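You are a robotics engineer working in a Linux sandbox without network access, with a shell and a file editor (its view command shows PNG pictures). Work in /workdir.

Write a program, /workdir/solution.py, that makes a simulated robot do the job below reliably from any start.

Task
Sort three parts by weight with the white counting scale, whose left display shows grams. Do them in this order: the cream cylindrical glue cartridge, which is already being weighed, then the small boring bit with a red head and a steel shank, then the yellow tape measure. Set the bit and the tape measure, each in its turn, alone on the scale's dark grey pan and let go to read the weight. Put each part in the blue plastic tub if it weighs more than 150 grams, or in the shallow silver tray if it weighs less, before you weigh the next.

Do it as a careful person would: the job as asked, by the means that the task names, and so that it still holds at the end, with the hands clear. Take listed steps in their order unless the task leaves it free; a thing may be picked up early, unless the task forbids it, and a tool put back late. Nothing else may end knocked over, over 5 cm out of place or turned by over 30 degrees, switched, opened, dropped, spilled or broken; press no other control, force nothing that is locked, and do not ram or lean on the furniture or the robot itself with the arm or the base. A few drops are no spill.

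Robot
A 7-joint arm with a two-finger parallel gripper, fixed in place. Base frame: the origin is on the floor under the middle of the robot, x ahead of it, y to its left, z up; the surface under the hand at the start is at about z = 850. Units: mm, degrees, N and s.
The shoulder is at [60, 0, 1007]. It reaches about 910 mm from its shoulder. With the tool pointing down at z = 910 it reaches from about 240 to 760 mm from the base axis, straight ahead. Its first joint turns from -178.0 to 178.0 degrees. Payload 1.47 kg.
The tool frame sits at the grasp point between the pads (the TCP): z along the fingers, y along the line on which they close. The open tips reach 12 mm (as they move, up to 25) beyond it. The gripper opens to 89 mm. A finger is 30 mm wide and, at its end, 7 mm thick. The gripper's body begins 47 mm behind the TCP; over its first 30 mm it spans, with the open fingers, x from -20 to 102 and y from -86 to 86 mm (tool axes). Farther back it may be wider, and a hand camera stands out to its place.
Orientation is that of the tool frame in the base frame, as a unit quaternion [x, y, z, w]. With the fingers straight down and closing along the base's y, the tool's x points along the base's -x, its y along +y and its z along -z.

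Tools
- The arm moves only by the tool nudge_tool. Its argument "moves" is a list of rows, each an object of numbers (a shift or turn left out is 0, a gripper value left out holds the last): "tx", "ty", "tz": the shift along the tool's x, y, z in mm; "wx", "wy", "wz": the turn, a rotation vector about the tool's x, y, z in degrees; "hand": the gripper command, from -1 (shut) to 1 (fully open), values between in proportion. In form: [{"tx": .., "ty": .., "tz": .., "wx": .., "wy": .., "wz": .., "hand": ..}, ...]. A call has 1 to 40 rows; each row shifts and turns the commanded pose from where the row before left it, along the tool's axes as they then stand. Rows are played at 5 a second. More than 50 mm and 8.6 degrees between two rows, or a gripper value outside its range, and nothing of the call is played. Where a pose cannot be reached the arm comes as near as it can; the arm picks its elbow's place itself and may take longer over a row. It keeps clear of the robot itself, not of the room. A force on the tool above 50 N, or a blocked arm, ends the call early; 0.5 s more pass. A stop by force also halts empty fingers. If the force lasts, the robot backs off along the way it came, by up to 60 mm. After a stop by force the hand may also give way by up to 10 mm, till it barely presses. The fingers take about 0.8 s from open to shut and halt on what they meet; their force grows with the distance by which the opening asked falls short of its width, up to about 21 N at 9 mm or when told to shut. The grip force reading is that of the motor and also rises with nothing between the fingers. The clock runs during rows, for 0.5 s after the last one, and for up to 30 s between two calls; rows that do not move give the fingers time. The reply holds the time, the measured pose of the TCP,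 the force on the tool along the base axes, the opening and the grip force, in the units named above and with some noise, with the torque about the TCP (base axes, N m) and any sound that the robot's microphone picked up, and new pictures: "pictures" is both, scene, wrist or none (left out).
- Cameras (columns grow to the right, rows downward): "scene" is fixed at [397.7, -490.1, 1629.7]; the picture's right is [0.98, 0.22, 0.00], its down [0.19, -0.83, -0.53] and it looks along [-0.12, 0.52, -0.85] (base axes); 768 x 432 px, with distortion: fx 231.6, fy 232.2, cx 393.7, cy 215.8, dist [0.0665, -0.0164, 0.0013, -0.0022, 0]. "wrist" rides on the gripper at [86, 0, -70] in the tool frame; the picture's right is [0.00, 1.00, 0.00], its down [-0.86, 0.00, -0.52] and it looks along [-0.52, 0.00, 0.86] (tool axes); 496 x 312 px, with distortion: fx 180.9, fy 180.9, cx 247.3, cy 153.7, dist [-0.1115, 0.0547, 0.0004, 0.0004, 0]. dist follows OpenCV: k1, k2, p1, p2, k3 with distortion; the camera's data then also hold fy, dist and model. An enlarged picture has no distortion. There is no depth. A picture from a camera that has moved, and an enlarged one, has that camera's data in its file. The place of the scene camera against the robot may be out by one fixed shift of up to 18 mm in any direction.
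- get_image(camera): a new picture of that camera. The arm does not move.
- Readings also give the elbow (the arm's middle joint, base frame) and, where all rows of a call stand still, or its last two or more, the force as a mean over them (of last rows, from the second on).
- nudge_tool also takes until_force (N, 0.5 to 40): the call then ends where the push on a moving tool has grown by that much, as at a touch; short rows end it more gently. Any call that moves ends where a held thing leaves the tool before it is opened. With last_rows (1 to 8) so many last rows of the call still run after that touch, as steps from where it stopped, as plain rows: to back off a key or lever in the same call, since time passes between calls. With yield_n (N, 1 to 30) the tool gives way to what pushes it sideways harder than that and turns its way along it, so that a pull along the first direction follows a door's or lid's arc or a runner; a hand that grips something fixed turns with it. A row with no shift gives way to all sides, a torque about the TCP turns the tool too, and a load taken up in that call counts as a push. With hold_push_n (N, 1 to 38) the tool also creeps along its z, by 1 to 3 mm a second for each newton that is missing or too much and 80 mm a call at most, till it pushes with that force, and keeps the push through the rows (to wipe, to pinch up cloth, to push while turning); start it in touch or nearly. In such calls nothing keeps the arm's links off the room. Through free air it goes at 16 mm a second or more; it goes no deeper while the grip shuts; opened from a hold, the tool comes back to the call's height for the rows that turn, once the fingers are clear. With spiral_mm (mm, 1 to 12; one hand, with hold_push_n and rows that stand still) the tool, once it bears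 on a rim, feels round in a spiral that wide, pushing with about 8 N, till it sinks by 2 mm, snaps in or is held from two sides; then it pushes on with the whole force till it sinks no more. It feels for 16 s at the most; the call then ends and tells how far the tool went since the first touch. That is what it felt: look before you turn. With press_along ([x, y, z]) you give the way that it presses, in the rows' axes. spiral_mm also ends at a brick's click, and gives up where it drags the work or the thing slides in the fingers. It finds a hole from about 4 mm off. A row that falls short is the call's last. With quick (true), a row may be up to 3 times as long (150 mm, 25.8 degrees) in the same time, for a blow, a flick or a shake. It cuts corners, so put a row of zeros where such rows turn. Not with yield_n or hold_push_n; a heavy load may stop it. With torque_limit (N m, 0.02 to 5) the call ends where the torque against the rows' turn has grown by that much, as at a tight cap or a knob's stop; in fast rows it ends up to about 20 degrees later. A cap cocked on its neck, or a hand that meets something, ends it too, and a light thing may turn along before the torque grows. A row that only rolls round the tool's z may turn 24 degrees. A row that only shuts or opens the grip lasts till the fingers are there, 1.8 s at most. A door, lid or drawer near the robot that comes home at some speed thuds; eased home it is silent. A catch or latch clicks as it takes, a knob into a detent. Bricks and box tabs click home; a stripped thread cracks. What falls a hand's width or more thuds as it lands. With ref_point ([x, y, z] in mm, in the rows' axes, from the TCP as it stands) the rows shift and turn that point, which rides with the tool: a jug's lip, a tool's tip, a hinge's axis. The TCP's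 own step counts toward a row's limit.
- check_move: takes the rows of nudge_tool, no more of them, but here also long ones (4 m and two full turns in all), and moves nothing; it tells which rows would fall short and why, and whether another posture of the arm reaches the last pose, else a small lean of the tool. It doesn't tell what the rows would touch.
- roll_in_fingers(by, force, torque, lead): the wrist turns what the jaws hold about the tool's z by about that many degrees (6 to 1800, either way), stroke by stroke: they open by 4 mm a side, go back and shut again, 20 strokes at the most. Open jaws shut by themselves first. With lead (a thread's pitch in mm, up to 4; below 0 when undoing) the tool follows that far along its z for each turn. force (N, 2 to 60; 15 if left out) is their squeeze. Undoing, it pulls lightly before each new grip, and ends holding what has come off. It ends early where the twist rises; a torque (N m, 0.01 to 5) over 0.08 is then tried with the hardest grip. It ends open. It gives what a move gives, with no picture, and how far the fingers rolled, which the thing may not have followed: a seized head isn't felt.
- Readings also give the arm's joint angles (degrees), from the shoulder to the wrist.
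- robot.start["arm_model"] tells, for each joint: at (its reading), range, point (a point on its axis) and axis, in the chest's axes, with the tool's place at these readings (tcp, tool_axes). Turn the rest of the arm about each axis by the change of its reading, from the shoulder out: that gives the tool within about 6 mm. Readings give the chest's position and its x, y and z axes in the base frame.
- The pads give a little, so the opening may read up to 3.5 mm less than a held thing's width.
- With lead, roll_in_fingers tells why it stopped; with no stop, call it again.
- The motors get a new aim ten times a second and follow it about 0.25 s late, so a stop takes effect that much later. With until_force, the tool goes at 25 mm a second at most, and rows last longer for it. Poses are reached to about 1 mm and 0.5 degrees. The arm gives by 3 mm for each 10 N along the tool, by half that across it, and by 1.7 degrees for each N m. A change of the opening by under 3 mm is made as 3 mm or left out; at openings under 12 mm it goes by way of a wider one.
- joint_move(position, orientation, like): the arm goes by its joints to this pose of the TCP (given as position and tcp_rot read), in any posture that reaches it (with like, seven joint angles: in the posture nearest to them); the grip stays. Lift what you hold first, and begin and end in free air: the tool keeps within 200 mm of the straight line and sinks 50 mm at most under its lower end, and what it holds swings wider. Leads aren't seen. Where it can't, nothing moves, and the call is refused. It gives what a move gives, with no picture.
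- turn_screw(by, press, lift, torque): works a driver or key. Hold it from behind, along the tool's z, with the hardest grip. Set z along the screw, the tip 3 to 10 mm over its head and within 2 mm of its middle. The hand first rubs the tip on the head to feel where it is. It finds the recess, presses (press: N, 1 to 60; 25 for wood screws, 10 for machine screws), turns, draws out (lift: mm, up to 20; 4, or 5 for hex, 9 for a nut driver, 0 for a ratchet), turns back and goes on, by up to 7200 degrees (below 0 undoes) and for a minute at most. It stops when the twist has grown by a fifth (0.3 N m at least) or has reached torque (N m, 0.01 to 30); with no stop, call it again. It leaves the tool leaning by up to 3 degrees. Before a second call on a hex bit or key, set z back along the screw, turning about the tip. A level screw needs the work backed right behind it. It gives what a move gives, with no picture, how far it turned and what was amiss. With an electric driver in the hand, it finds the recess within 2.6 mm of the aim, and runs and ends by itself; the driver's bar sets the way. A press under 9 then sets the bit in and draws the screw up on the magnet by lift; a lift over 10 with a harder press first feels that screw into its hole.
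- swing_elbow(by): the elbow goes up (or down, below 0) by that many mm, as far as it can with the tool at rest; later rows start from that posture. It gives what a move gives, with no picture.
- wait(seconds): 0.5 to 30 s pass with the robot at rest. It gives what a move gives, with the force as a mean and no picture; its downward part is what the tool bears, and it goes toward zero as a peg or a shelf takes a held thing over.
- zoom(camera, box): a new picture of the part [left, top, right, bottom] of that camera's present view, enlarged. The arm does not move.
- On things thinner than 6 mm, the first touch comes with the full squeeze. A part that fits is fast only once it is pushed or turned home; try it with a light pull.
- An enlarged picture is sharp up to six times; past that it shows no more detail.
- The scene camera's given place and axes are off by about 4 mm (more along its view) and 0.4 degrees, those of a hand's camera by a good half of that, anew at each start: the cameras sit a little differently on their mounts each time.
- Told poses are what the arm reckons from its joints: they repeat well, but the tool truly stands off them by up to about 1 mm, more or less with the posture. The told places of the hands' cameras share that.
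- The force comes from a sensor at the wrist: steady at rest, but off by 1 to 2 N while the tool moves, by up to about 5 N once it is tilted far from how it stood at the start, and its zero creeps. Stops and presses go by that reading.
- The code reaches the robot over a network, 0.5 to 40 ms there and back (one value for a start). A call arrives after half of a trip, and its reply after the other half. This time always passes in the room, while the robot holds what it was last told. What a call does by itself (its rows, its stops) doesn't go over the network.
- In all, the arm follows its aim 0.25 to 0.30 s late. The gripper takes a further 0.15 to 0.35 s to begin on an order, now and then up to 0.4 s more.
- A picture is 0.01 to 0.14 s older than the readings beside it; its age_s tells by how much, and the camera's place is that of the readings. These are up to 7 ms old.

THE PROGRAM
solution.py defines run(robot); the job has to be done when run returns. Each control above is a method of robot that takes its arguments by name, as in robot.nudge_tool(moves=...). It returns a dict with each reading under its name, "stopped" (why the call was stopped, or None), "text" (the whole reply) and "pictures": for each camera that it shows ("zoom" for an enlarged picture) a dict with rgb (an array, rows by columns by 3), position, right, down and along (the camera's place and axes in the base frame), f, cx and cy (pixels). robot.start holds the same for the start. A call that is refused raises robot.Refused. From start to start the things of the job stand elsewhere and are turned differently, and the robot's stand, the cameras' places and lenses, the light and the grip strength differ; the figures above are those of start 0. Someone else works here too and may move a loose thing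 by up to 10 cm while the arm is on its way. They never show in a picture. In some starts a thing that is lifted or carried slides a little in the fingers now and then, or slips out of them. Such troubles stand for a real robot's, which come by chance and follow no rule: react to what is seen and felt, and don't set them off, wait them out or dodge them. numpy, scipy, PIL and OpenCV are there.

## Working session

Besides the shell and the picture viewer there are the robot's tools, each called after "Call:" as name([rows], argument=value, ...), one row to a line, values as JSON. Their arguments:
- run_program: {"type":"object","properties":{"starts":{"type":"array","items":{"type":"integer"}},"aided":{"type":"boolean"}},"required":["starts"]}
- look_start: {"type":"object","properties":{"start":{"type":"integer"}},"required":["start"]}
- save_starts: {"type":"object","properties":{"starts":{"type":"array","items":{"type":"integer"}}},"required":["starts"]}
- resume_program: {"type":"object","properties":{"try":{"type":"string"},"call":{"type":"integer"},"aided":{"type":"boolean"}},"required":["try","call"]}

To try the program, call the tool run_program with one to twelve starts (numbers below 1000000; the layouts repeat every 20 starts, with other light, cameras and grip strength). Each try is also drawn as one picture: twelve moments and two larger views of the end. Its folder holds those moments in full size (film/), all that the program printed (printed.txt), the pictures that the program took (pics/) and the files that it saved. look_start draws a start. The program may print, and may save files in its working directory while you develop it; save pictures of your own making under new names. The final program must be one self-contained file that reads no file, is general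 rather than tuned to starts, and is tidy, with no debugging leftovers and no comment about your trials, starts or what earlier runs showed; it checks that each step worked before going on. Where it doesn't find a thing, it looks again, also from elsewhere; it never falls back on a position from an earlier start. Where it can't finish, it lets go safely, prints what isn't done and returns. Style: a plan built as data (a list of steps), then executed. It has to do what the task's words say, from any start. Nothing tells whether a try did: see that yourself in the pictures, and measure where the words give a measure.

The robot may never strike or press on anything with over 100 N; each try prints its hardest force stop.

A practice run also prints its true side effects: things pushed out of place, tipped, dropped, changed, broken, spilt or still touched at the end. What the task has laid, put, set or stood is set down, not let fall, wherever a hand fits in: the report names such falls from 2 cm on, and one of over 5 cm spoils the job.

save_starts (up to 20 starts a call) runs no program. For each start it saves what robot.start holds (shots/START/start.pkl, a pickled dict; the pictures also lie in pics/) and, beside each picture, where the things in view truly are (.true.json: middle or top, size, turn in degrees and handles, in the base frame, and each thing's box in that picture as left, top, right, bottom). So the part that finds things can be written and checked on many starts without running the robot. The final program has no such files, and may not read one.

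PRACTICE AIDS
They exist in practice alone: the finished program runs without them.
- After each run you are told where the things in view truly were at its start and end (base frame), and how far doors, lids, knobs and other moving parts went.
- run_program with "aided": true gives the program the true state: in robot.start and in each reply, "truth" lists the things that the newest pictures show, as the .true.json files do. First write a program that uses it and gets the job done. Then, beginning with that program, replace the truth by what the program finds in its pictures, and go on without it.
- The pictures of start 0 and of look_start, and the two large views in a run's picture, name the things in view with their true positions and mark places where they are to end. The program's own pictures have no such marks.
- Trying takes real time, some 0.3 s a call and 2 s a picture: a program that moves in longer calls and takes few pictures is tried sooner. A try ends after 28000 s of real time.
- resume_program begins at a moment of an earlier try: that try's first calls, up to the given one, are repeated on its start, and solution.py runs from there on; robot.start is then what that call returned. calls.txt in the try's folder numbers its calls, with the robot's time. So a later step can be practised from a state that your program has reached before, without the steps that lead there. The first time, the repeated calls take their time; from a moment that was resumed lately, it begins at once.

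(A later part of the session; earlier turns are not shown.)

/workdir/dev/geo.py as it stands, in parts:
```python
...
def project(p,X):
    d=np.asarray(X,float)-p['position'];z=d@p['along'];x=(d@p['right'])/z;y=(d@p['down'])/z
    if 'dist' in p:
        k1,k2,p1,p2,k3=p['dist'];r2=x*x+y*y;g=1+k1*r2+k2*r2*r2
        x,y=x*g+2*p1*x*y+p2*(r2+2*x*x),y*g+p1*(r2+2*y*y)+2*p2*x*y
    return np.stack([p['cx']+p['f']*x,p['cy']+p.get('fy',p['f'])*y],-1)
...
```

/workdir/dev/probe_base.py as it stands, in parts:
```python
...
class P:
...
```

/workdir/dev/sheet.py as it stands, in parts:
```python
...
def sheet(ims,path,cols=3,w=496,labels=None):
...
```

Call:
run_program(starts=[21,22,23,25,28,29,32,33,35,37], aided=true)

```text
start 21: the program ran to its end; ended at 33 s after 29 calls; force stops 0; side effects: none; picture: runs/005_start21/film.png
truly, at the start (base frame, mm): glue cartridge middle [599.0, 107.0, 966.0], turned 4.0 degrees; picking tub middle [640.0, -190.0, 885.0], turned 87.0 degrees; hinge boring bit middle [400.0, 518.0, 881.0], turned -43.0 degrees; scale pan top [690.0, 100.0, 936.0], turned -90.0 degrees; drip tray middle [545.0, -500.0, 870.0], turned -63.0 degrees; tape measure middle [368.0, -339.0, 867.0], turned -87.0 degrees
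truly, at the end (base frame, mm): glue cartridge middle [599.0, 107.0, 966.0], turned 4.0 degrees; picking tub middle [640.0, -190.0, 885.0], turned 87.0 degrees; hinge boring bit middle [400.0, 518.0, 881.0], turned -43.0 degrees; scale pan top [690.0, 100.0, 936.0], turned -90.0 degrees; drip tray middle [545.0, -500.0, 870.0], turned -63.0 degrees; tape measure middle [368.0, -339.0, 867.0], turned -87.0 degrees
truly, parts that move: piece weight dial turns from -60 (shut) to 60 (open) degrees: -0 at the start, -0 to -0 on the way, -0 at the end; tare button slides from 0 (shut) to 4 (open) mm: -0 at the start, -0 to -0 on the way, -0 at the end; scale pan slides from -2 (shut) to 8 (open) mm: 0.2 at the start, 0.2 to 0.2 on the way, 0.2 at the end; print button slides from 0 (shut) to 4 (open) mm: -0 at the start, -0 to -0 on the way, -0 at the end; printer lid turns from 0 (shut) to 95 (open) degrees: -0 at the start, -0 to -0 on the way, -0 at the end; gauge plunger slides from 0 (shut) to 45 (open) mm: -0 at the start, -0 to -0 on the way, -0 at the end

start 22: the program ran to its end; ended at 30 s after 29 calls; force stops 0; side effects: none; picture: runs/005_start22/film.png
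truly, at the start (base frame, mm): glue cartridge middle [622.0, 12.0, 966.0], turned 63.0 degrees; picking tub middle [628.0, -222.0, 885.0], turned -164.0 degrees; hinge boring bit middle [407.0, 106.0, 881.0], turned 121.0 degrees; scale pan top [690.0, 100.0, 936.0], turned -90.0 degrees; drip tray middle [622.0, -503.0, 870.0], turned 54.0 degrees; tape measure middle [397.0, -243.0, 867.0], turned -148.0 degrees
truly, at the end (base frame, mm): glue cartridge middle [714.0, 52.0, 966.0], turned 62.0 degrees; picking tub middle [628.0, -222.0, 885.0], turned -164.0 degrees; hinge boring bit middle [407.0, 106.0, 881.0], turned 121.0 degrees; scale pan top [690.0, 100.0, 936.0], turned -90.0 degrees; drip tray middle [622.0, -503.0, 870.0], turned 54.0 degrees; tape measure middle [397.0, -243.0, 867.0], turned -148.0 degrees; battery charger middle [880.0, -360.0, 877.0], turned -90.0 degrees
truly, parts that move: piece weight dial turns from -60 (shut) to 60 (open) degrees: -0 at the start, -0 to -0 on the way, -0 at the end; tare button slides from 0 (shut) to 4 (open) mm: -0 at the start, -0 to -0 on the way, -0 at the end; scale pan slides from -2 (shut) to 8 (open) mm: 0.2 at the start, 0.2 to 0.2 on the way, 0.2 at the end; print button slides from 0 (shut) to 4 (open) mm: -0 at the start, -0 to -0 on the way, -0 at the end

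start 23: the program ran to its end; ended at 33 s after 29 calls; force stops 0; side effects: none; picture: runs/005_start23/film.png
truly, at the start (base frame, mm): glue cartridge middle [692.0, 232.0, 966.0], turned -167.0 degrees; picking tub middle [720.0, -130.0, 885.0], turned -180.0 degrees; hinge boring bit middle [469.0, 433.0, 881.0], turned -89.0 degrees; scale pan top [740.0, 150.0, 936.0], turned -90.0 degrees; drip tray middle [607.0, -365.0, 870.0], turned -152.0 degrees; tape measure middle [435.0, -50.0, 867.0], turned 85.0 degrees
truly, at the end (base frame, mm): glue cartridge middle [692.0, 232.0, 966.0], turned -167.0 degrees; picking tub middle [720.0, -130.0, 885.0], turned -180.0 degrees; scale pan top [740.0, 150.0, 936.0], turned -90.0 degrees; drip tray middle [607.0, -365.0, 870.0], turned -152.0 degrees; tape measure middle [435.0, -50.0, 867.0], turned 85.0 degrees; battery charger middle [930.0, -310.0, 877.0], turned -90.0 degrees
truly, parts that move: piece weight dial turns from -60 (shut) to 60 (open) degrees: -0 at the start, -0 to -0 on the way, -0 at the end; tare button slides from 0 (shut) to 4 (open) mm: -0 at the start, -0 to -0 on the way, -0 at the end; scale pan slides from -2 (shut) to 8 (open) mm: 0.2 at the start, 0.2 to 0.2 on the way, 0.2 at the end; print button slides from 0 (shut) to 4 (open) mm: -0 at the start, -0 to -0 on the way, -0 at the end; printer lid turns from 0 (shut) to 95 (open) degrees: -0 at the start, -0 to -0 on the way, -0 at the end; gauge plunger slides from 0 (shut) to 45 (open) mm: -0 at the start, -0 to -0 on the way, -0 at the end

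start 25: the program ran to its end; ended at 32 s after 29 calls; force stops 0; side effects: none; picture: runs/005_start25/film.png
truly, at the start (base frame, mm): glue cartridge middle [543.0, 112.0, 966.0], turned -134.0 degrees; picking tub middle [620.0, -130.0, 885.0], turned -180.0 degrees; hinge boring bit middle [429.0, 454.0, 881.0], turned -177.0 degrees; scale pan top [640.0, 150.0, 936.0], turned -90.0 degrees; drip tray middle [526.0, -430.0, 870.0], turned 50.0 degrees; tape measure middle [337.0, -1.0, 867.0], turned -58.0 degrees; piece weight dial middle [388.0, 50.0, 895.0], turned to -0.0 degrees (shut -60.0, open 60.0)
truly, at the end (base frame, mm): glue cartridge middle [543.0, 112.0, 966.0], turned -134.0 degrees; picking tub middle [620.0, -130.0, 885.0], turned -180.0 degrees; hinge boring bit middle [429.0, 454.0, 881.0], turned -177.0 degrees; scale pan top [640.0, 150.0, 936.0], turned -90.0 degrees; drip tray middle [526.0, -430.0, 870.0], turned 50.0 degrees; tape measure middle [337.0, -1.0, 867.0], turned -58.0 degrees; battery charger middle [830.0, -310.0, 877.0], turned -90.0 degrees
truly, parts that move: piece weight dial turns from -60 (shut) to 60 (open) degrees: -0 at the start, -0 to -0 on the way, -0 at the end; scale pan slides from -2 (shut) to 8 (open) mm: 0.2 at the start, 0.2 to 0.2 on the way, 0.2 at the end; tare button slides from 0 (shut) to 4 (open) mm: -0 at the start, -0 to -0 on the way, -0 at the end; print button slides from 0 (shut) to 4 (open) mm: -0 at the start, -0 to -0 on the way, -0 at the end; printer lid turns from 0 (shut) to 95 (open) degrees: -0 at the start, -0 to -0 on the way, -0 at the end; gauge plunger slides from 0 (shut) to 45 (open) mm: -0 at the start, -0 to -0 on the way, -0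 at the end

start 28: the program crashed; ended at 0 s after 0 calls; force stops 0; side effects: none; picture: runs/005_start28/film.png
truly, at the start (base frame, mm): glue cartridge middle [786.0, 86.0, 966.0], turned 30.0 degrees; picking tub middle [670.0, -180.0, 885.0], turned -180.0 degrees; hinge boring bit middle [390.0, 424.0, 881.0], turned -119.0 degrees; scale pan top [690.0, 100.0, 936.0], turned -90.0 degrees; drip tray middle [598.0, -411.0, 870.0], turned -69.0 degrees; tape measure middle [471.0, -121.0, 867.0], turned -33.0 degrees; piece weight dial middle [438.0, 0.0, 895.0], turned to -0.0 degrees (shut -60.0, open 60.0); tare button middle [490.0, 190.0, 944.0], slid to -0.0 (shut 0.0, open 4.0); counting scale middle [650.0, 100.0, 894.0], turned -90.0 degrees; scale pan middle [690.0, 100.0, 930.0], slid to 0.2 (shut -2.0, open 8.0)
truly, at the end (base frame, mm): glue cartridge middle [786.0, 86.0, 966.0], turned 30.0 degrees; picking tub middle [670.0, -180.0, 885.0], turned -180.0 degrees; hinge boring bit middle [390.0, 424.0, 881.0], turned -119.0 degrees; scale pan top [690.0, 100.0, 936.0], turned -90.0 degrees; drip tray middle [598.0, -411.0, 870.0], turned -69.0 degrees; tape measure middle [471.0, -121.0, 867.0], turned -33.0 degrees; piece weight dial middle [438.0, 0.0, 895.0], turned to -0.0 degrees (shut -60.0, open 60.0); tare button middle [490.0, 190.0, 944.0], slid to -0.0 (shut 0.0, open 4.0); counting scale middle [650.0, 100.0, 894.0], turned -90.0 degrees; scale pan middle [690.0, 100.0, 930.0], slid to 0.2 (shut -2.0, open 8.0)
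truly, parts that move: piece weight dial turns from -60 (shut) to 60 (open) degrees: -0 at the start, -0 to -0 on the way, -0 at the end; tare button slides from 0 (shut) to 4 (open) mm: -0 at the start, -0 to -0 on the way, -0 at the end; scale pan slides from -2 (shut) to 8 (open) mm: 0.2 at the start, 0.2 to 0.2 on the way, 0.2 at the end
Traceback (most recent call last):
  File "solution.py", line 51, in run
    mid=T['scale pan']['yaw']+90
        ~~~~~~~~~~~~~~^^^^^^^
KeyError: 'yaw'

start 29: the program ran to its end; ended at 31 s after 29 calls; force stops 0; side effects: none; picture: runs/005_start29/film.png
truly, at the start (base frame, mm): glue cartridge middle [736.0, 19.0, 966.0], turned -152.0 degrees; picking tub middle [720.0, -180.0, 885.0], turned -180.0 degrees; hinge boring bit middle [410.0, 123.0, 881.0], turned -20.0 degrees; scale pan top [740.0, 100.0, 936.0], turned -90.0 degrees; drip tray middle [733.0, -473.0, 870.0], turned -5.0 degrees; tape measure middle [411.0, -53.0, 867.0], turned 14.0 degrees; piece weight dial middle [488.0, 0.0, 895.0], turned to -0.0 degrees (shut -60.0, open 60.0)
truly, at the end (base frame, mm): glue cartridge middle [736.0, 19.0, 966.0], turned -152.0 degrees; picking tub middle [720.0, -180.0, 885.0], turned -180.0 degrees; hinge boring bit middle [410.0, 123.0, 881.0], turned -20.0 degrees; drip tray middle [733.0, -473.0, 870.0], turned -5.0 degrees; tape measure middle [411.0, -53.0, 867.0], turned 14.0 degrees; battery charger middle [930.0, -360.0, 877.0], turned -90.0 degrees; piece weight dial middle [488.0, 0.0, 895.0], turned to -0.0 degrees (shut -60.0, open 60.0)
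truly, parts that move: piece weight dial turns from -60 (shut) to 60 (open) degrees: -0 at the start, -0 to -0 on the way, -0 at the end; tare button slides from 0 (shut) to 4 (open) mm: -0 at the start, -0 to -0 on the way, -0 at the end; scale pan slides from -2 (shut) to 8 (open) mm: 0.2 at the start, 0.2 to 0.2 on the way, 0.2 at the end; print button slides from 0 (shut) to 4 (open) mm: -0 at the start, -0 to -0 on the way, -0 at the end; third bottom second small parts cabinet drawer slides from 0 (shut) to 125 (open) mm: 0 at the start, 0 to 0 on the way, 0 at the end

start 32: the program crashed; ended at 0 s after 0 calls; force stops 0; side effects: none; picture: runs/005_start32/film.png
truly, at the start (base frame, mm): glue cartridge middle [652.0, 249.0, 966.0], turned -106.0 degrees; picking tub middle [615.0, -250.0, 885.0], turned -75.0 degrees; hinge boring bit middle [573.0, 394.0, 881.0], turned 68.0 degrees; scale pan top [640.0, 150.0, 936.0], turned -90.0 degrees; drip tray middle [527.0, -540.0, 870.0], turned -130.0 degrees; tape measure middle [434.0, -224.0, 867.0], turned 102.0 degrees; tare button middle [440.0, 240.0, 944.0], slid to -0.0 (shut 0.0, open 4.0); piece weight dial middle [388.0, 50.0, 895.0], turned to -0.0 degrees (shut -60.0, open 60.0); counting scale middle [600.0, 150.0, 894.0], turned -90.0 degrees; print button middle [554.0, 465.0, 931.0], slid to -0.0 (shut 0.0, open 4.0); scale pan middle [640.0, 150.0, 930.0], slid to 0.2 (shut -2.0, open 8.0)
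truly, at the end (base frame, mm): glue cartridge middle [652.0, 249.0, 966.0], turned -106.0 degrees; picking tub middle [615.0, -250.0, 885.0], turned -75.0 degrees; hinge boring bit middle [573.0, 394.0, 881.0], turned 68.0 degrees; scale pan top [640.0, 150.0, 936.0], turned -90.0 degrees; drip tray middle [527.0, -540.0, 870.0], turned -130.0 degrees; tape measure middle [434.0, -224.0, 867.0], turned 102.0 degrees; tare button middle [440.0, 240.0, 944.0], slid to -0.0 (shut 0.0, open 4.0); piece weight dial middle [388.0, 50.0, 895.0], turned to -0.0 degrees (shut -60.0, open 60.0); counting scale middle [600.0, 150.0, 894.0], turned -90.0 degrees; print button middle [554.0, 465.0, 931.0], slid to -0.0 (shut 0.0, open 4.0); scale pan middle [640.0, 150.0, 930.0], slid to 0.2 (shut -2.0, open 8.0)
truly, parts that move: tare button slides from 0 (shut) to 4 (open) mm: -0 at the start, -0 to -0 on the way, -0 at the end; piece weight dial turns from -60 (shut) to 60 (open) degrees: -0 at the start, -0 to -0 on the way, -0 at the end; print button slides from 0 (shut) to 4 (open) mm: -0 at the start, -0 to -0 on the way, -0 at the end; scale pan slides from -2 (shut) to 8 (open) mm: 0.2 at the start, 0.2 to 0.2 on the way, 0.2 at the end
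Traceback (most recent call last):
  File "solution.py", line 51, in run
    mid=T['scale pan']['yaw']+90
        ~~~~~~~~~~~~~~^^^^^^^
KeyError: 'yaw'

start 33: the program ran to its end; ended at 35 s after 29 calls; force stops 0; side effects: none; picture: runs/005_start33/film.png
truly, at the start (base frame, mm): glue cartridge middle [528.0, 694.0, 966.0], turned -55.0 degrees; picking tub middle [641.0, 180.0, 885.0], turned 35.0 degrees; hinge boring bit middle [32.0, 713.0, 881.0], turned -100.0 degrees; scale pan top [453.0, 594.0, 936.0], turned -45.0 degrees; drip tray middle [856.0, 0.0, 870.0], turned 63.0 degrees; tape measure middle [345.0, 272.0, 867.0], turned 112.0 degrees; tare button middle [247.0, 516.0, 944.0], slid to -0.0 (shut 0.0, open 4.0)
truly, at the end (base frame, mm): glue cartridge middle [528.0, 694.0, 966.0], turned -55.0 degrees; picking tub middle [641.0, 180.0, 885.0], turned 35.0 degrees; hinge boring bit middle [32.0, 713.0, 881.0], turned -100.0 degrees; scale pan top [453.0, 594.0, 936.0], turned -45.0 degrees; drip tray middle [856.0, 0.0, 870.0], turned 63.0 degrees; tape measure middle [345.0, 272.0, 867.0], turned 112.0 degrees
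truly, parts that move: tare button slides from 0 (shut) to 4 (open) mm: -0 at the start, -0 to -0 on the way, -0 at the end; piece weight dial turns from -60 (shut) to 60 (open) degrees: -0 at the start, -0 to -0 on the way, -0 at the end; scale pan slides from -2 (shut) to 8 (open) mm: 0.2 at the start, 0.2 to 0.2 on the way, 0.2 at the end; print button slides from 0 (shut) to 4 (open) mm: -0 at the start, -0 to -0 on the way, -0 at the end; printer lid turns from 0 (shut) to 95 (open) degrees: -0 at the start, -0 to -0 on the way, -0 at the end; gauge plunger slides from 0 (shut) to 45 (open) mm: -0 at the start, -0 to -0 on the way, -0 at the end

start 35: the program ran to its end; ended at 33 s after 29 calls; force stops 0; side effects: none; picture: runs/005_start35/film.png
truly, at the start (base frame, mm): glue cartridge middle [549.0, 5.0, 967.0], turned 157.0 degrees; picking tub middle [670.0, -180.0, 885.0], turned -180.0 degrees; hinge boring bit middle [385.0, 465.0, 881.0], turned 36.0 degrees; scale pan top [690.0, 100.0, 936.0], turned -90.0 degrees; drip tray middle [463.0, -611.0, 870.0], turned 169.0 degrees; tape measure middle [398.0, -198.0, 867.0], turned 60.0 degrees; piece weight dial middle [438.0, 0.0, 895.0], turned to -0.0 degrees (shut -60.0, open 60.0)
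truly, at the end (base frame, mm): picking tub middle [670.0, -180.0, 885.0], turned -180.0 degrees; hinge boring bit middle [385.0, 465.0, 881.0], turned 36.0 degrees; drip tray middle [463.0, -611.0, 870.0], turned 169.0 degrees; tape measure middle [398.0, -198.0, 867.0], turned 60.0 degrees
truly, parts that move: piece weight dial turns from -60 (shut) to 60 (open) degrees: -0 at the start, -0 to -0 on the way, -0 at the end; tare button slides from 0 (shut) to 4 (open) mm: -0 at the start, -0 to -0 on the way, -0 at the end; scale pan slides from -2 (shut) to 8 (open) mm: 0.1 at the start, 0.1 to 0.1 on the way, 0.1 at the end; print button slides from 0 (shut) to 4 (open) mm: -0 at the start, -0 to -0 on the way, -0 at the end; printer lid turns from 0 (shut) to 95 (open) degrees: -0 at the start, -0 to -0 on the way, -0 at the end; gauge plunger slides from 0 (shut) to 45 (open) mm: -0 at the start, -0 to -0 on the way, -0 at the end; repair wax stick drawer slides from 0 (shut) to 440 (open) mm: 0 at the start, 0 to 0 on the way, 0 at the end

start 37: the program crashed; ended at 0 s after 0 calls; force stops 0; side effects: none; picture: runs/005_start37/film.png
truly, at the start (base frame, mm): glue cartridge middle [612.0, 28.0, 966.0], turned -96.0 degrees; picking tub middle [541.0, -229.0, 885.0], turned 102.0 degrees; hinge boring bit middle [531.0, 282.0, 881.0], turned -14.0 degrees; scale pan top [640.0, 100.0, 936.0], turned -90.0 degrees; drip tray middle [446.0, -495.0, 870.0], turned 171.0 degrees; tape measure middle [341.0, -256.0, 867.0], turned 77.0 degrees; tare button middle [440.0, 190.0, 944.0], slid to -0.0 (shut 0.0, open 4.0); print button middle [554.0, 415.0, 931.0], slid to -0.0 (shut 0.0, open 4.0); piece weight dial middle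 [388.0, 0.0, 895.0], turned to -0.0 degrees (shut -60.0, open 60.0); scale pan middle [640.0, 100.0, 930.0], slid to 0.2 (shut -2.0, open 8.0); counting scale middle [600.0, 100.0, 894.0], turned -90.0 degrees; printer lid middle [669.0, 470.0, 966.0], turned to -0.0 degrees (shut 0.0, open 95.0)
truly, at the end (base frame, mm): glue cartridge middle [612.0, 28.0, 966.0], turned -96.0 degrees; picking tub middle [541.0, -229.0, 885.0], turned 102.0 degrees; hinge boring bit middle [531.0, 282.0, 881.0], turned -14.0 degrees; scale pan top [640.0, 100.0, 936.0], turned -90.0 degrees; drip tray middle [446.0, -495.0, 870.0], turned 171.0 degrees; tape measure middle [341.0, -256.0, 867.0], turned 77.0 degrees; tare button middle [440.0, 190.0, 944.0], slid to -0.0 (shut 0.0, open 4.0); print button middle [554.0, 415.0, 931.0], slid to -0.0 (shut 0.0, open 4.0); piece weight dial middle [388.0, 0.0, 895.0], turned to -0.0 degrees (shut -60.0, open 60.0); scale pan middle [640.0, 100.0, 930.0], slid to 0.2 (shut -2.0, open 8.0); counting scale middle [600.0, 100.0, 894.0], turned -90.0 degrees; printer lid middle [669.0, 470.0, 966.0], turned to -0.0 degrees (shut 0.0, open 95.0)
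truly, parts that move: tare button slides from 0 (shut) to 4 (open) mm: -0 at the start, -0 to -0 on the way, -0 at the end; print button slides from 0 (shut) to 4 (open) mm: -0 at the start, -0 to -0 on the way, -0 at the end; piece weight dial turns from -60 (shut) to 60 (open) degrees: -0 at the start, -0 to -0 on the way, -0 at the end; scale pan slides from -2 (shut) to 8 (open) mm: 0.2 at the start, 0.2 to 0.2 on the way, 0.2 at the end; printer lid turns from 0 (shut) to 95 (open) degrees: -0 at the start, -0 to -0 on the way, -0 at the end
Traceback (most recent call last):
  File "solution.py", line 51, in run
    mid=T['scale pan']['yaw']+90
        ~~~~~~~~~~~~~~^^^^^^^
KeyError: 'yaw'
```

```bash
cd /workdir; sed -i "s/mid=T\['scale pan'\]\['yaw'\]+90/mid=T['scale pan'].get('yaw',-90)+90/" solution.py
```

```text
(no output)
```

Call:
run_program(starts=[32,37], aided=true)

```text
start 32: the program ran to its end; ended at 34 s after 29 calls; force stops 0; side effects: none; picture: runs/006_start32/film.png
truly, at the start (base frame, mm): glue cartridge middle [652.0, 249.0, 966.0], turned -106.0 degrees; picking tub middle [615.0, -250.0, 885.0], turned -75.0 degrees; hinge boring bit middle [573.0, 394.0, 881.0], turned 68.0 degrees; scale pan top [640.0, 150.0, 936.0], turned -90.0 degrees; drip tray middle [527.0, -540.0, 870.0], turned -130.0 degrees; tape measure middle [434.0, -224.0, 867.0], turned 102.0 degrees; tare button middle [440.0, 240.0, 944.0], slid to -0.0 (shut 0.0, open 4.0); piece weight dial middle [388.0, 50.0, 895.0], turned to -0.0 degrees (shut -60.0, open 60.0); counting scale middle [600.0, 150.0, 894.0], turned -90.0 degrees; print button middle [554.0, 465.0, 931.0], slid to -0.0 (shut 0.0, open 4.0); scale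 pan middle [640.0, 150.0, 930.0], slid to 0.2 (shut -2.0, open 8.0)
truly, at the end (base frame, mm): glue cartridge middle [652.0, 249.0, 966.0], turned -106.0 degrees; picking tub middle [615.0, -250.0, 885.0], turned -75.0 degrees; hinge boring bit middle [573.0, 394.0, 881.0], turned 68.0 degrees; scale pan top [640.0, 150.0, 936.0], turned -90.0 degrees; drip tray middle [527.0, -540.0, 870.0], turned -130.0 degrees; tape measure middle [434.0, -224.0, 867.0], turned 102.0 degrees; battery charger middle [830.0, -580.0, 877.0], turned -90.0 degrees
truly, parts that move: tare button slides from 0 (shut) to 4 (open) mm: -0 at the start, -0 to -0 on the way, -0 at the end; piece weight dial turns from -60 (shut) to 60 (open) degrees: -0 at the start, -0 to -0 on the way, -0 at the end; print button slides from 0 (shut) to 4 (open) mm: -0 at the start, -0 to -0 on the way, -0 at the end; scale pan slides from -2 (shut) to 8 (open) mm: 0.2 at the start, 0.2 to 0.2 on the way, 0.2 at the end; printer lid turns from 0 (shut) to 95 (open) degrees: -0 at the start, -0 to -0 on the way, -0 at the end; third bottom left small parts cabinet drawer slides from 0 (shut) to 125 (open) mm: 0 at the start, 0 to 0 on the way, 0 at the end

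start 37: the program ran to its end; ended at 32 s after 29 calls; force stops 0; side effects: none; picture: runs/006_start37/film.png
truly, at the start (base frame, mm): glue cartridge middle [612.0, 28.0, 966.0], turned -96.0 degrees; picking tub middle [541.0, -229.0, 885.0], turned 102.0 degrees; hinge boring bit middle [531.0, 282.0, 881.0], turned -14.0 degrees; scale pan top [640.0, 100.0, 936.0], turned -90.0 degrees; drip tray middle [446.0, -495.0, 870.0], turned 171.0 degrees; tape measure middle [341.0, -256.0, 867.0], turned 77.0 degrees; tare button middle [440.0, 190.0, 944.0], slid to -0.0 (shut 0.0, open 4.0); print button middle [554.0, 415.0, 931.0], slid to -0.0 (shut 0.0, open 4.0); piece weight dial middle [388.0, 0.0, 895.0], turned to -0.0 degrees (shut -60.0, open 60.0); scale pan middle [640.0, 100.0, 930.0], slid to 0.2 (shut -2.0, open 8.0); counting scale middle [600.0, 100.0, 894.0], turned -90.0 degrees; printer lid middle [669.0, 470.0, 966.0], turned to -0.0 degrees (shut 0.0, open 95.0)
truly, at the end (base frame, mm): glue cartridge middle [612.0, 28.0, 966.0], turned -96.0 degrees; picking tub middle [541.0, -229.0, 885.0], turned 102.0 degrees; hinge boring bit middle [531.0, 282.0, 881.0], turned -14.0 degrees; scale pan top [640.0, 100.0, 936.0], turned -90.0 degrees; drip tray middle [446.0, -495.0, 870.0], turned 171.0 degrees; tape measure middle [341.0, -256.0, 867.0], turned 77.0 degrees
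truly, parts that move: tare button slides from 0 (shut) to 4 (open) mm: -0 at the start, -0 to -0 on the way, -0 at the end; print button slides from 0 (shut) to 4 (open) mm: -0 at the start, -0 to -0 on the way, -0 at the end; piece weight dial turns from -60 (shut) to 60 (open) degrees: -0 at the start, -0 to -0 on the way, -0 at the end; scale pan slides from -2 (shut) to 8 (open) mm: 0.2 at the start, 0.2 to 0.2 on the way, 0.2 at the end; printer lid turns from 0 (shut) to 95 (open) degrees: -0 at the start, -0 to -0 on the way, -0 at the end; repair wax stick drawer slides from 0 (shut) to 440 (open) mm: 0 at the start, 0 to 0 on the way, 0 at the end; third bottom right small parts cabinet drawer slides from 0 (shut) to 125 (open) mm: 0 at the start, 0 to 0 on the way, 0 at the end; third bottom third small parts cabinet drawer slides from 0 (shut) to 125 (open) mm: 0 at the start, 0 to 0 on the way, 0 at the end
```

```bash
cd /workdir/dev; python3 -c "
import pickle,glob;from sheet import *
ims=[];L=[]
for f in ['005_start29','005_start33','006_start32']:
    S=pickle.load(open(f'../runs/{f}/saved.pkl','rb'))
    for k in ['survey0','survey1','survey2','survey3','hinge boring bit_near','glue cartridge_near','tape measure_near','drip tray_far']:
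        ims.append(S[k]['rgb']);L.append(f[-2:]+k)
sheet(ims,'/tmp/a.png',cols=4,w=360,labels=L)
S=pickle.load(open('../runs/005_start22/saved.pkl','rb'))
for k,p in S.items(): print(k,p['truth']['glue cartridge']['centre'],end='; ')
"
```

```text
start_wrist [622.0, 12.0, 966.0]; start_scene [622.0, 12.0, 966.0]; survey0 [622.0, 12.0, 966.0]; survey1 [622.0, 12.0, 966.0]; survey2 [622.0, 12.0, 966.0]; survey3 [622.0, 12.0, 966.0]; survey_scene [622.0, 12.0, 966.0]; hinge boring bit_far [622.0, 12.0, 966.0]; hinge boring bit_near [622.0, 12.0, 966.0]; glue cartridge_far [622.0, 12.0, 966.0]; glue cartridge_near [714.0, 52.0, 966.0]; picking tub_far [714.0, 52.0, 966.0]; tape measure_far [714.0, 52.0, 966.0]; tape measure_near [714.0, 52.0, 966.0]; drip tray_far [714.0, 52.0, 966.0]; 
```

View /tmp/a.png

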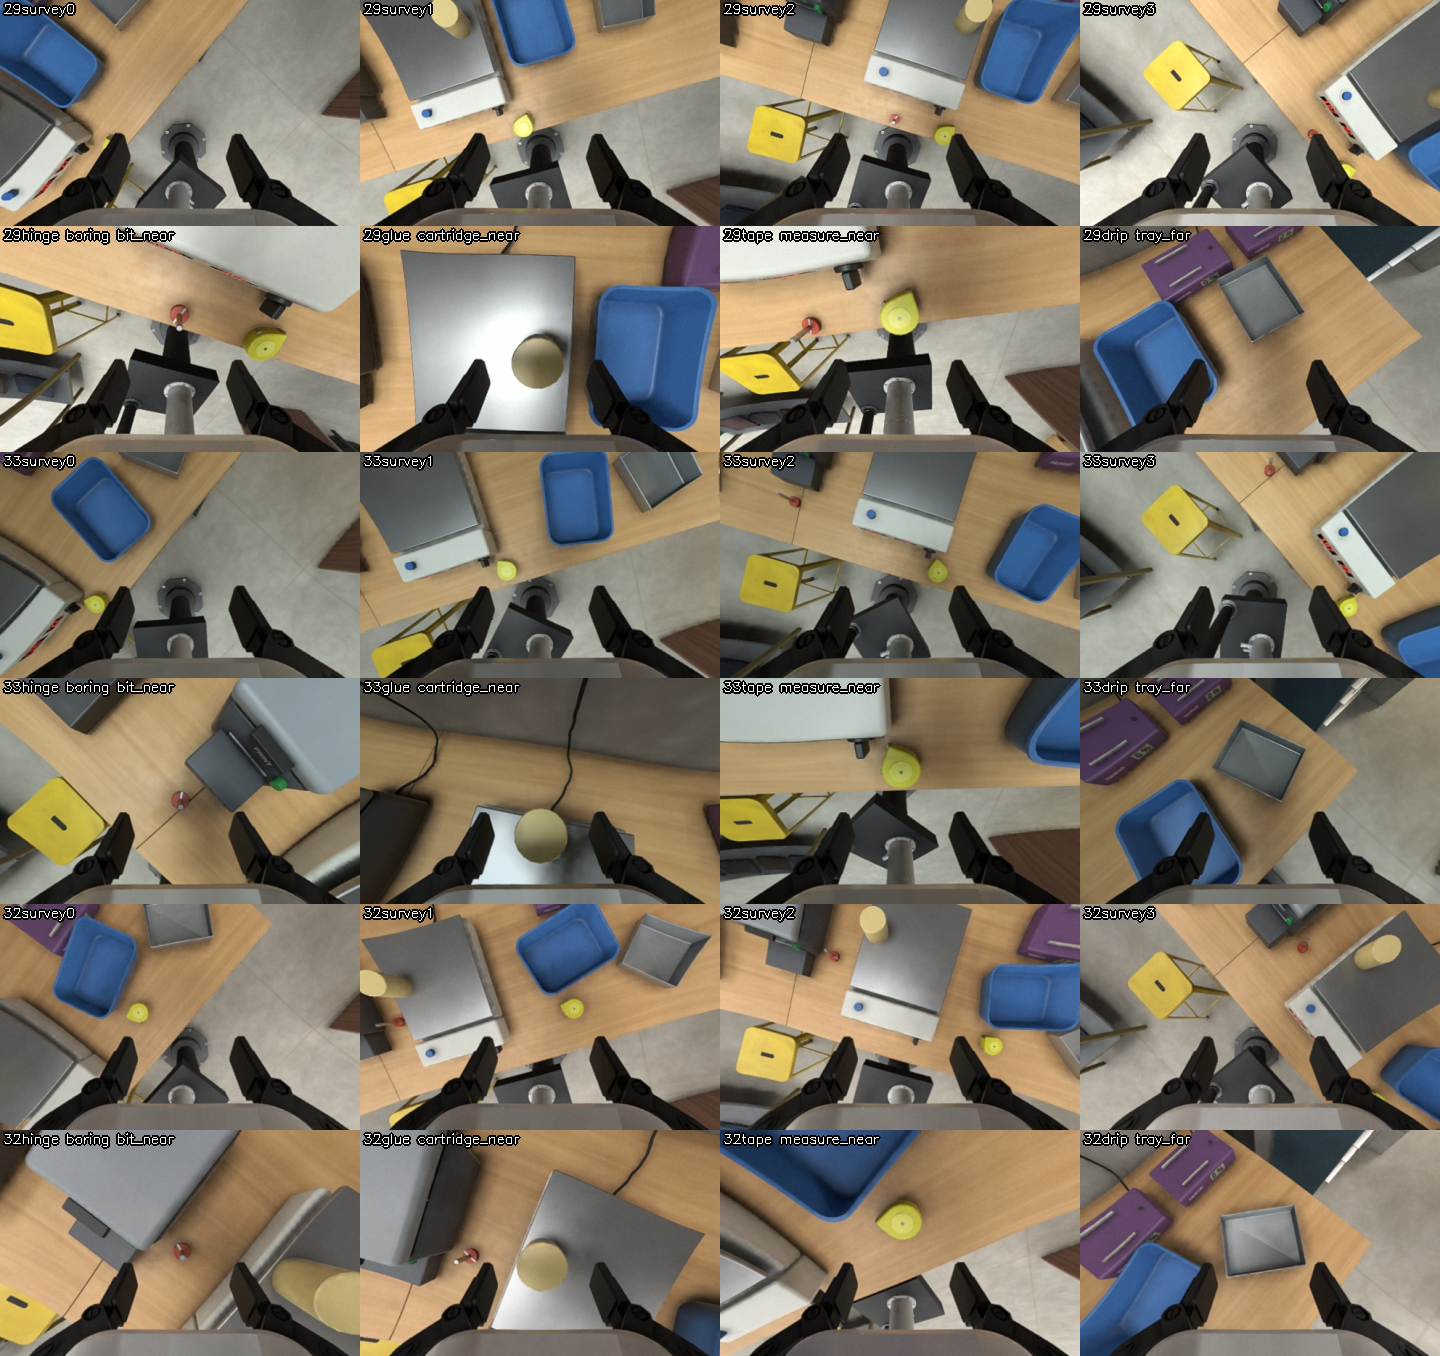

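```bash
cd /workdir/dev; cat > data.py <<'EOF'
import pickle,glob,json,numpy as np
def probes():
    out={}
    for f in sorted(glob.glob('/workdir/runs/00[56]_start*/saved.pkl')):
        S=pickle.load(open(f,'rb'))
        if len(S)>5: out[int(f.split('start')[1].split('/')[0])]=S
    return out
def shots():
    out={}
    for d in glob.glob('/workdir/shots/*'):
        s=pickle.load(open(d+'/start.pkl','rb'));T={}
        for c in('scene','wrist'):
            for th in json.load(open(f'{d}/pics/000_{c}.true.json'))['things']:
                if th['name']!='scale pan' or 'top' in th: T.setdefault(th['name'],th)
        s['T']=T;out[int(d.split('/')[-1])]=s
    return dict(sorted(out.items()))
LAY={}
def layout(n):
    if not LAY:
        for i,s in shots().items():
            if i<20:
                T=s['T'];L={k:np.array(T[v]['centre']+[T[v]['yaw']]) for k,v in dict(cartridge='glue cartridge',bit='hinge boring bit',tape='tape measure',tub='picking tub',tray='drip tray').items()}
                if 'scale pan' in T:
                    a=T['scale pan']['yaw']+90;c=np.array(T['scale pan']['top'][:2])-40*np.array([np.cos(np.radians(a)),np.sin(np.radians(a))])
                else: a=0;c=T['counting scale']['centre'][:2]
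                L['scale']=np.array([*c,850,a]);LAY[i]=L
    return LAY[n%20]
EOF
cat > col.py <<'EOF'
from data import *;from geo import *;from sheet import *
np.set_printoptions(precision=2,suppress=True,linewidth=200)
def feat(p):
    im=cv2.GaussianBlur(p['rgb'].astype(np.float32),(0,0),0.8)+3
    return np.log(im[...,0]/im[...,1]),np.log(im[...,2]/im[...,1]),im[...,1]
def wood(a,b,g):
    m=(a>0.12)&(a<0.42)&(b<-0.2)&(b>-0.65)&(g>60)&(g<215)
    c=np.array([np.median(a[m]),np.median(b[m])])
    for i in range(4):
        m2=m&(abs(a-c[0])<0.05)&(abs(b-c[1])<0.08);c=np.array([a[m2].mean(),b[m2].mean()])
    return c,np.median(g[m2])
ims=[]
for n,S in probes().items():
    print(n,[tuple(np.round(wood(*feat(S[k]))[0],2).tolist()) for k in ['start_scene','start_wrist','survey1','survey2','glue cartridge_near','tape measure_near','drip tray_far']])
    if n in(21,29,33,35):
      for k in ['glue cartridge_far','glue cartridge_near']:
        a,b,g=feat(S[k]);c,_=wood(a,b,g)
        ims+=[S[k]['rgb'],np.clip(128+(a-c[0])*500,0,255).astype(np.uint8),np.clip(128+(b-c[1])*300,0,255).astype(np.uint8)]
sheet(ims,'/tmp/a.png',cols=6,w=260)
EOF
python3 col.py
```

```text
21 [(0.23000000417232513, -0.3499999940395355), (0.2199999988079071, -0.36000001430511475), (0.20999999344348907, -0.3400000035762787), (0.20999999344348907, -0.33000001311302185), (0.20000000298023224, -0.3100000023841858), (0.20999999344348907, -0.3400000035762787), (0.2199999988079071, -0.36000001430511475)]
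22 [(0.18000000715255737, -0.3100000023841858), (0.1899999976158142, -0.3100000023841858), (0.18000000715255737, -0.2800000011920929), (0.18000000715255737, -0.27000001072883606), (0.18000000715255737, -0.25), (0.18000000715255737, -0.27000001072883606), (0.1899999976158142, -0.30000001192092896)]
23 [(0.25999999046325684, -0.4399999976158142), (0.2199999988079071, -0.41999998688697815), (0.20999999344348907, -0.4000000059604645), (0.20999999344348907, -0.4000000059604645), (0.2199999988079071, -0.41999998688697815), (0.20999999344348907, -0.4000000059604645), (0.2199999988079071, -0.41999998688697815)]
25 [(0.20999999344348907, -0.33000001311302185), (0.2199999988079071, -0.3499999940395355), (0.20999999344348907, -0.33000001311302185), (0.20999999344348907, -0.3199999928474426), (0.20000000298023224, -0.28999999165534973), (0.20999999344348907, -0.3199999928474426), (0.2199999988079071, -0.33000001311302185)]
29 [(0.20999999344348907, -0.3400000035762787), (0.20000000298023224, -0.3499999940395355), (0.20000000298023224, -0.3400000035762787), (0.20000000298023224, -0.33000001311302185), (0.20000000298023224, -0.3499999940395355), (0.20000000298023224, -0.33000001311302185), (0.20000000298023224, -0.3400000035762787)]
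33 [(0.25999999046325684, -0.3799999952316284), (0.17000000178813934, -0.36000001430511475), (0.17000000178813934, -0.3400000035762787), (0.17000000178813934, -0.3499999940395355), (0.18000000715255737, -0.3700000047683716), (0.17000000178813934, -0.33000001311302185), (0.1899999976158142, -0.3700000047683716)]
35 [(0.25, -0.36000001430511475), (0.25, -0.3199999928474426), (0.23999999463558197, -0.3100000023841858), (0.23999999463558197, -0.30000001192092896), (0.23999999463558197, -0.30000001192092896), (0.23999999463558197, -0.30000001192092896), (0.25999999046325684, -0.3400000035762787)]
32 [(0.20000000298023224, -0.3499999940395355), (0.23000000417232513, -0.36000001430511475), (0.2199999988079071, -0.3400000035762787), (0.2199999988079071, -0.33000001311302185), (0.23999999463558197, -0.36000001430511475), (0.2199999988079071, -0.3400000035762787), (0.23999999463558197, -0.3499999940395355)]
37 [(0.23999999463558197, -0.3700000047683716), (0.20000000298023224, -0.3499999940395355), (0.20000000298023224, -0.3499999940395355), (0.20000000298023224, -0.3400000035762787), (0.2199999988079071, -0.36000001430511475), (0.1899999976158142, -0.3199999928474426), (0.20999999344348907, -0.36000001430511475)]
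```

View /tmp/a.png

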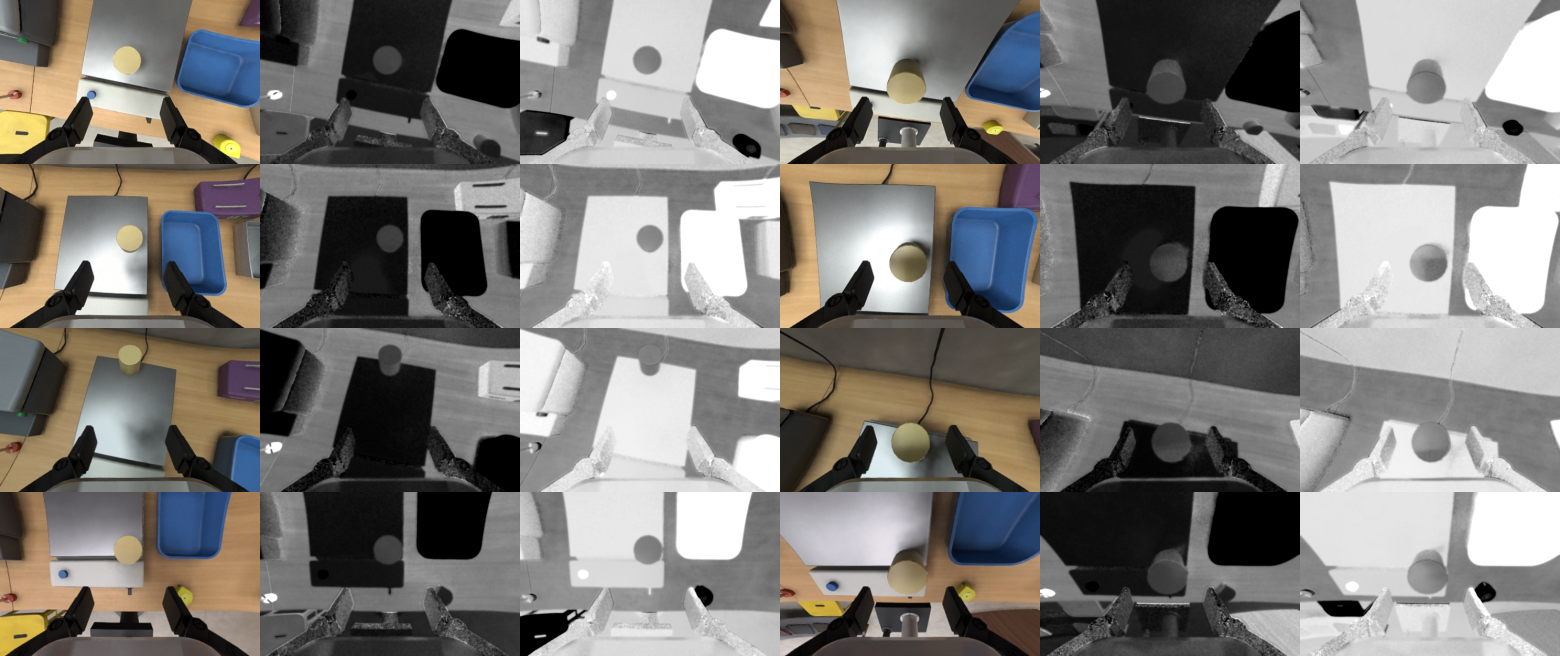

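```bash
cd /workdir/dev; cat > col2.py <<'EOF'
from data import *;from geo import *;from sheet import *
def feat(p):
    im=cv2.GaussianBlur(p['rgb'].astype(np.float32),(0,0),0.8)+3
    return np.log(im[...,0]/im[...,1]),np.log(im[...,2]/im[...,1]),im[...,1]
def wood(a,b,g):
    m=(a>0.1)&(a<0.42)&(b<-0.2)&(b>-0.65)&(g>60)&(g<215)
    c=np.array([np.median(a[m]),np.median(b[m])])
    for i in range(4):
        m2=m&(abs(a-c[0])<0.05)&(abs(b-c[1])<0.08);c=np.array([a[m2].mean(),b[m2].mean()])
    return c
def cyl(c,r,z0,z1):
    t=np.linspace(0,6.28,24);return np.array([[c[0]+r*np.cos(a),c[1]+r*np.sin(a),z] for a in t for z in(z0,z1)])
def box(P,u,v,z):
    a=np.radians(P[3]);return np.array([[P[0]+x*np.cos(a)-y*np.sin(a),P[1]+x*np.sin(a)+y*np.cos(a),w] for x in u for y in v for w in z])
C={};COL=dict(wood=(150,90,0),cartridge=(255,255,255),tape=(255,255,0),bit=(255,0,0),tub=(60,100,255),tray=(0,255,255),pan=(0,160,0))
def add(p,c0,L):
    a,b,g=feat(p);H,W=a.shape
    ok=g>35
    if H==312: ok[180:]=False
    def mask(X):
        m=np.zeros((H,W),np.uint8)
        if ((X-p['position'])@p['along']/np.linalg.norm(X-p['position'],axis=1)).min()>0.55: cv2.fillConvexPoly(m,cv2.convexHull(project(p,X).round().astype(np.int32)),1)
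        return m>0
    M=dict(cartridge=mask(cyl(L['cartridge'],24,943,992)),tape=mask(cyl(L['tape'],25,856,880)),bit=mask(cyl(L['bit'],13,855,857))&~mask(cyl(L['bit'],9,860,912)),tub=mask(box(L['tub'],(-100,100),(-70,70),(920,))),tray=mask(box(L['tray'],(-90,90),(-70,70),(890,))),pan=mask(box(L['scale'],(-100,180),(-125,125),(936,)))&~mask(cyl(L['cartridge'],38,930,1000)))
    M['wood']=mask(box(L['scale'],(-330,-250),(-100,330),(850,)))&~mask(cyl(L['tape'],60,850,890))&~mask(cyl(L['bit'],30,850,920))
    for k,m in M.items():
        m=m&ok;i=np.flatnonzero(m)
        if len(i): i=np.random.choice(i,150);C.setdefault(k,[]).append(np.c_[a.flat[i]-c0[0],b.flat[i]-c0[1],g.flat[i]])
for n,S in probes().items():
    c0=wood(*feat(S['start_wrist']))
    for k,p in S.items():
        if 'scene' in k: continue
        L=dict(layout(n));L['cartridge']=p['truth']['glue cartridge']['centre'];add(p,c0,L)
for n,s in shots().items():
    p=s['pictures']['wrist'];add(p,wood(*feat(p)),layout(n))
im=np.zeros((800,1000,3),np.uint8)
X=lambda a:(450+a*600).astype(int);Y=lambda b:(400-b*500).astype(int)
for t in np.arange(-1,1.01,0.1):
    c=(70,70,70) if abs(t)>.01 else (150,150,150)
    cv2.line(im,(int(X(np.array(t))),0),(int(X(np.array(t))),800),c);cv2.line(im,(0,int(Y(np.array(t)))),(1000,int(Y(np.array(t)))),c)
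for k in COL:
    v=np.vstack(C[k]);print(k,np.round(np.percentile(v,[1,5,50,95,99],axis=0).T,2).tolist())
    v=v[np.random.choice(len(v),3000)];im[np.clip(Y(v[:,1]),0,799),np.clip(X(v[:,0]),0,999)]=COL[k]
Image.fromarray(im).save('/tmp/a.png')
EOF
python3 col2.py
```

```text
wood [[-0.19, -0.11, -0.02, 0.0, 0.01], [-0.04, -0.01, 0.06, 0.18, 0.28], [84.44, 128.39, 170.44, 200.71, 208.77]]
cartridge [[-0.15, -0.14, -0.13, -0.09, -0.05], [-0.07, -0.05, -0.0, 0.08, 0.13], [67.16, 92.28, 173.55, 206.47, 234.95]]
tape [[-0.22, -0.21, -0.2, -0.14, -0.08], [-1.13, -0.96, -0.49, -0.2, -0.07], [96.0, 127.68, 197.0, 246.01, 257.63]]
bit [[-0.24, -0.22, 0.37, 0.58, 0.65], [-0.2, -0.07, 0.14, 0.34, 0.35], [43.46, 54.32, 86.99, 178.13, 228.64]]
tub [[-0.85, -0.82, -0.73, -0.54, -0.49], [0.68, 0.7, 0.78, 0.84, 0.86], [47.73, 64.56, 91.87, 115.44, 123.13]]
tray [[-0.28, -0.27, -0.25, -0.23, -0.2], [0.31, 0.33, 0.35, 0.38, 0.39], [56.52, 69.02, 104.14, 157.51, 197.15]]
pan [[-0.24, -0.24, -0.22, -0.2, -0.17], [0.25, 0.3, 0.34, 0.36, 0.37], [74.27, 80.93, 101.23, 193.1, 237.26]]
```

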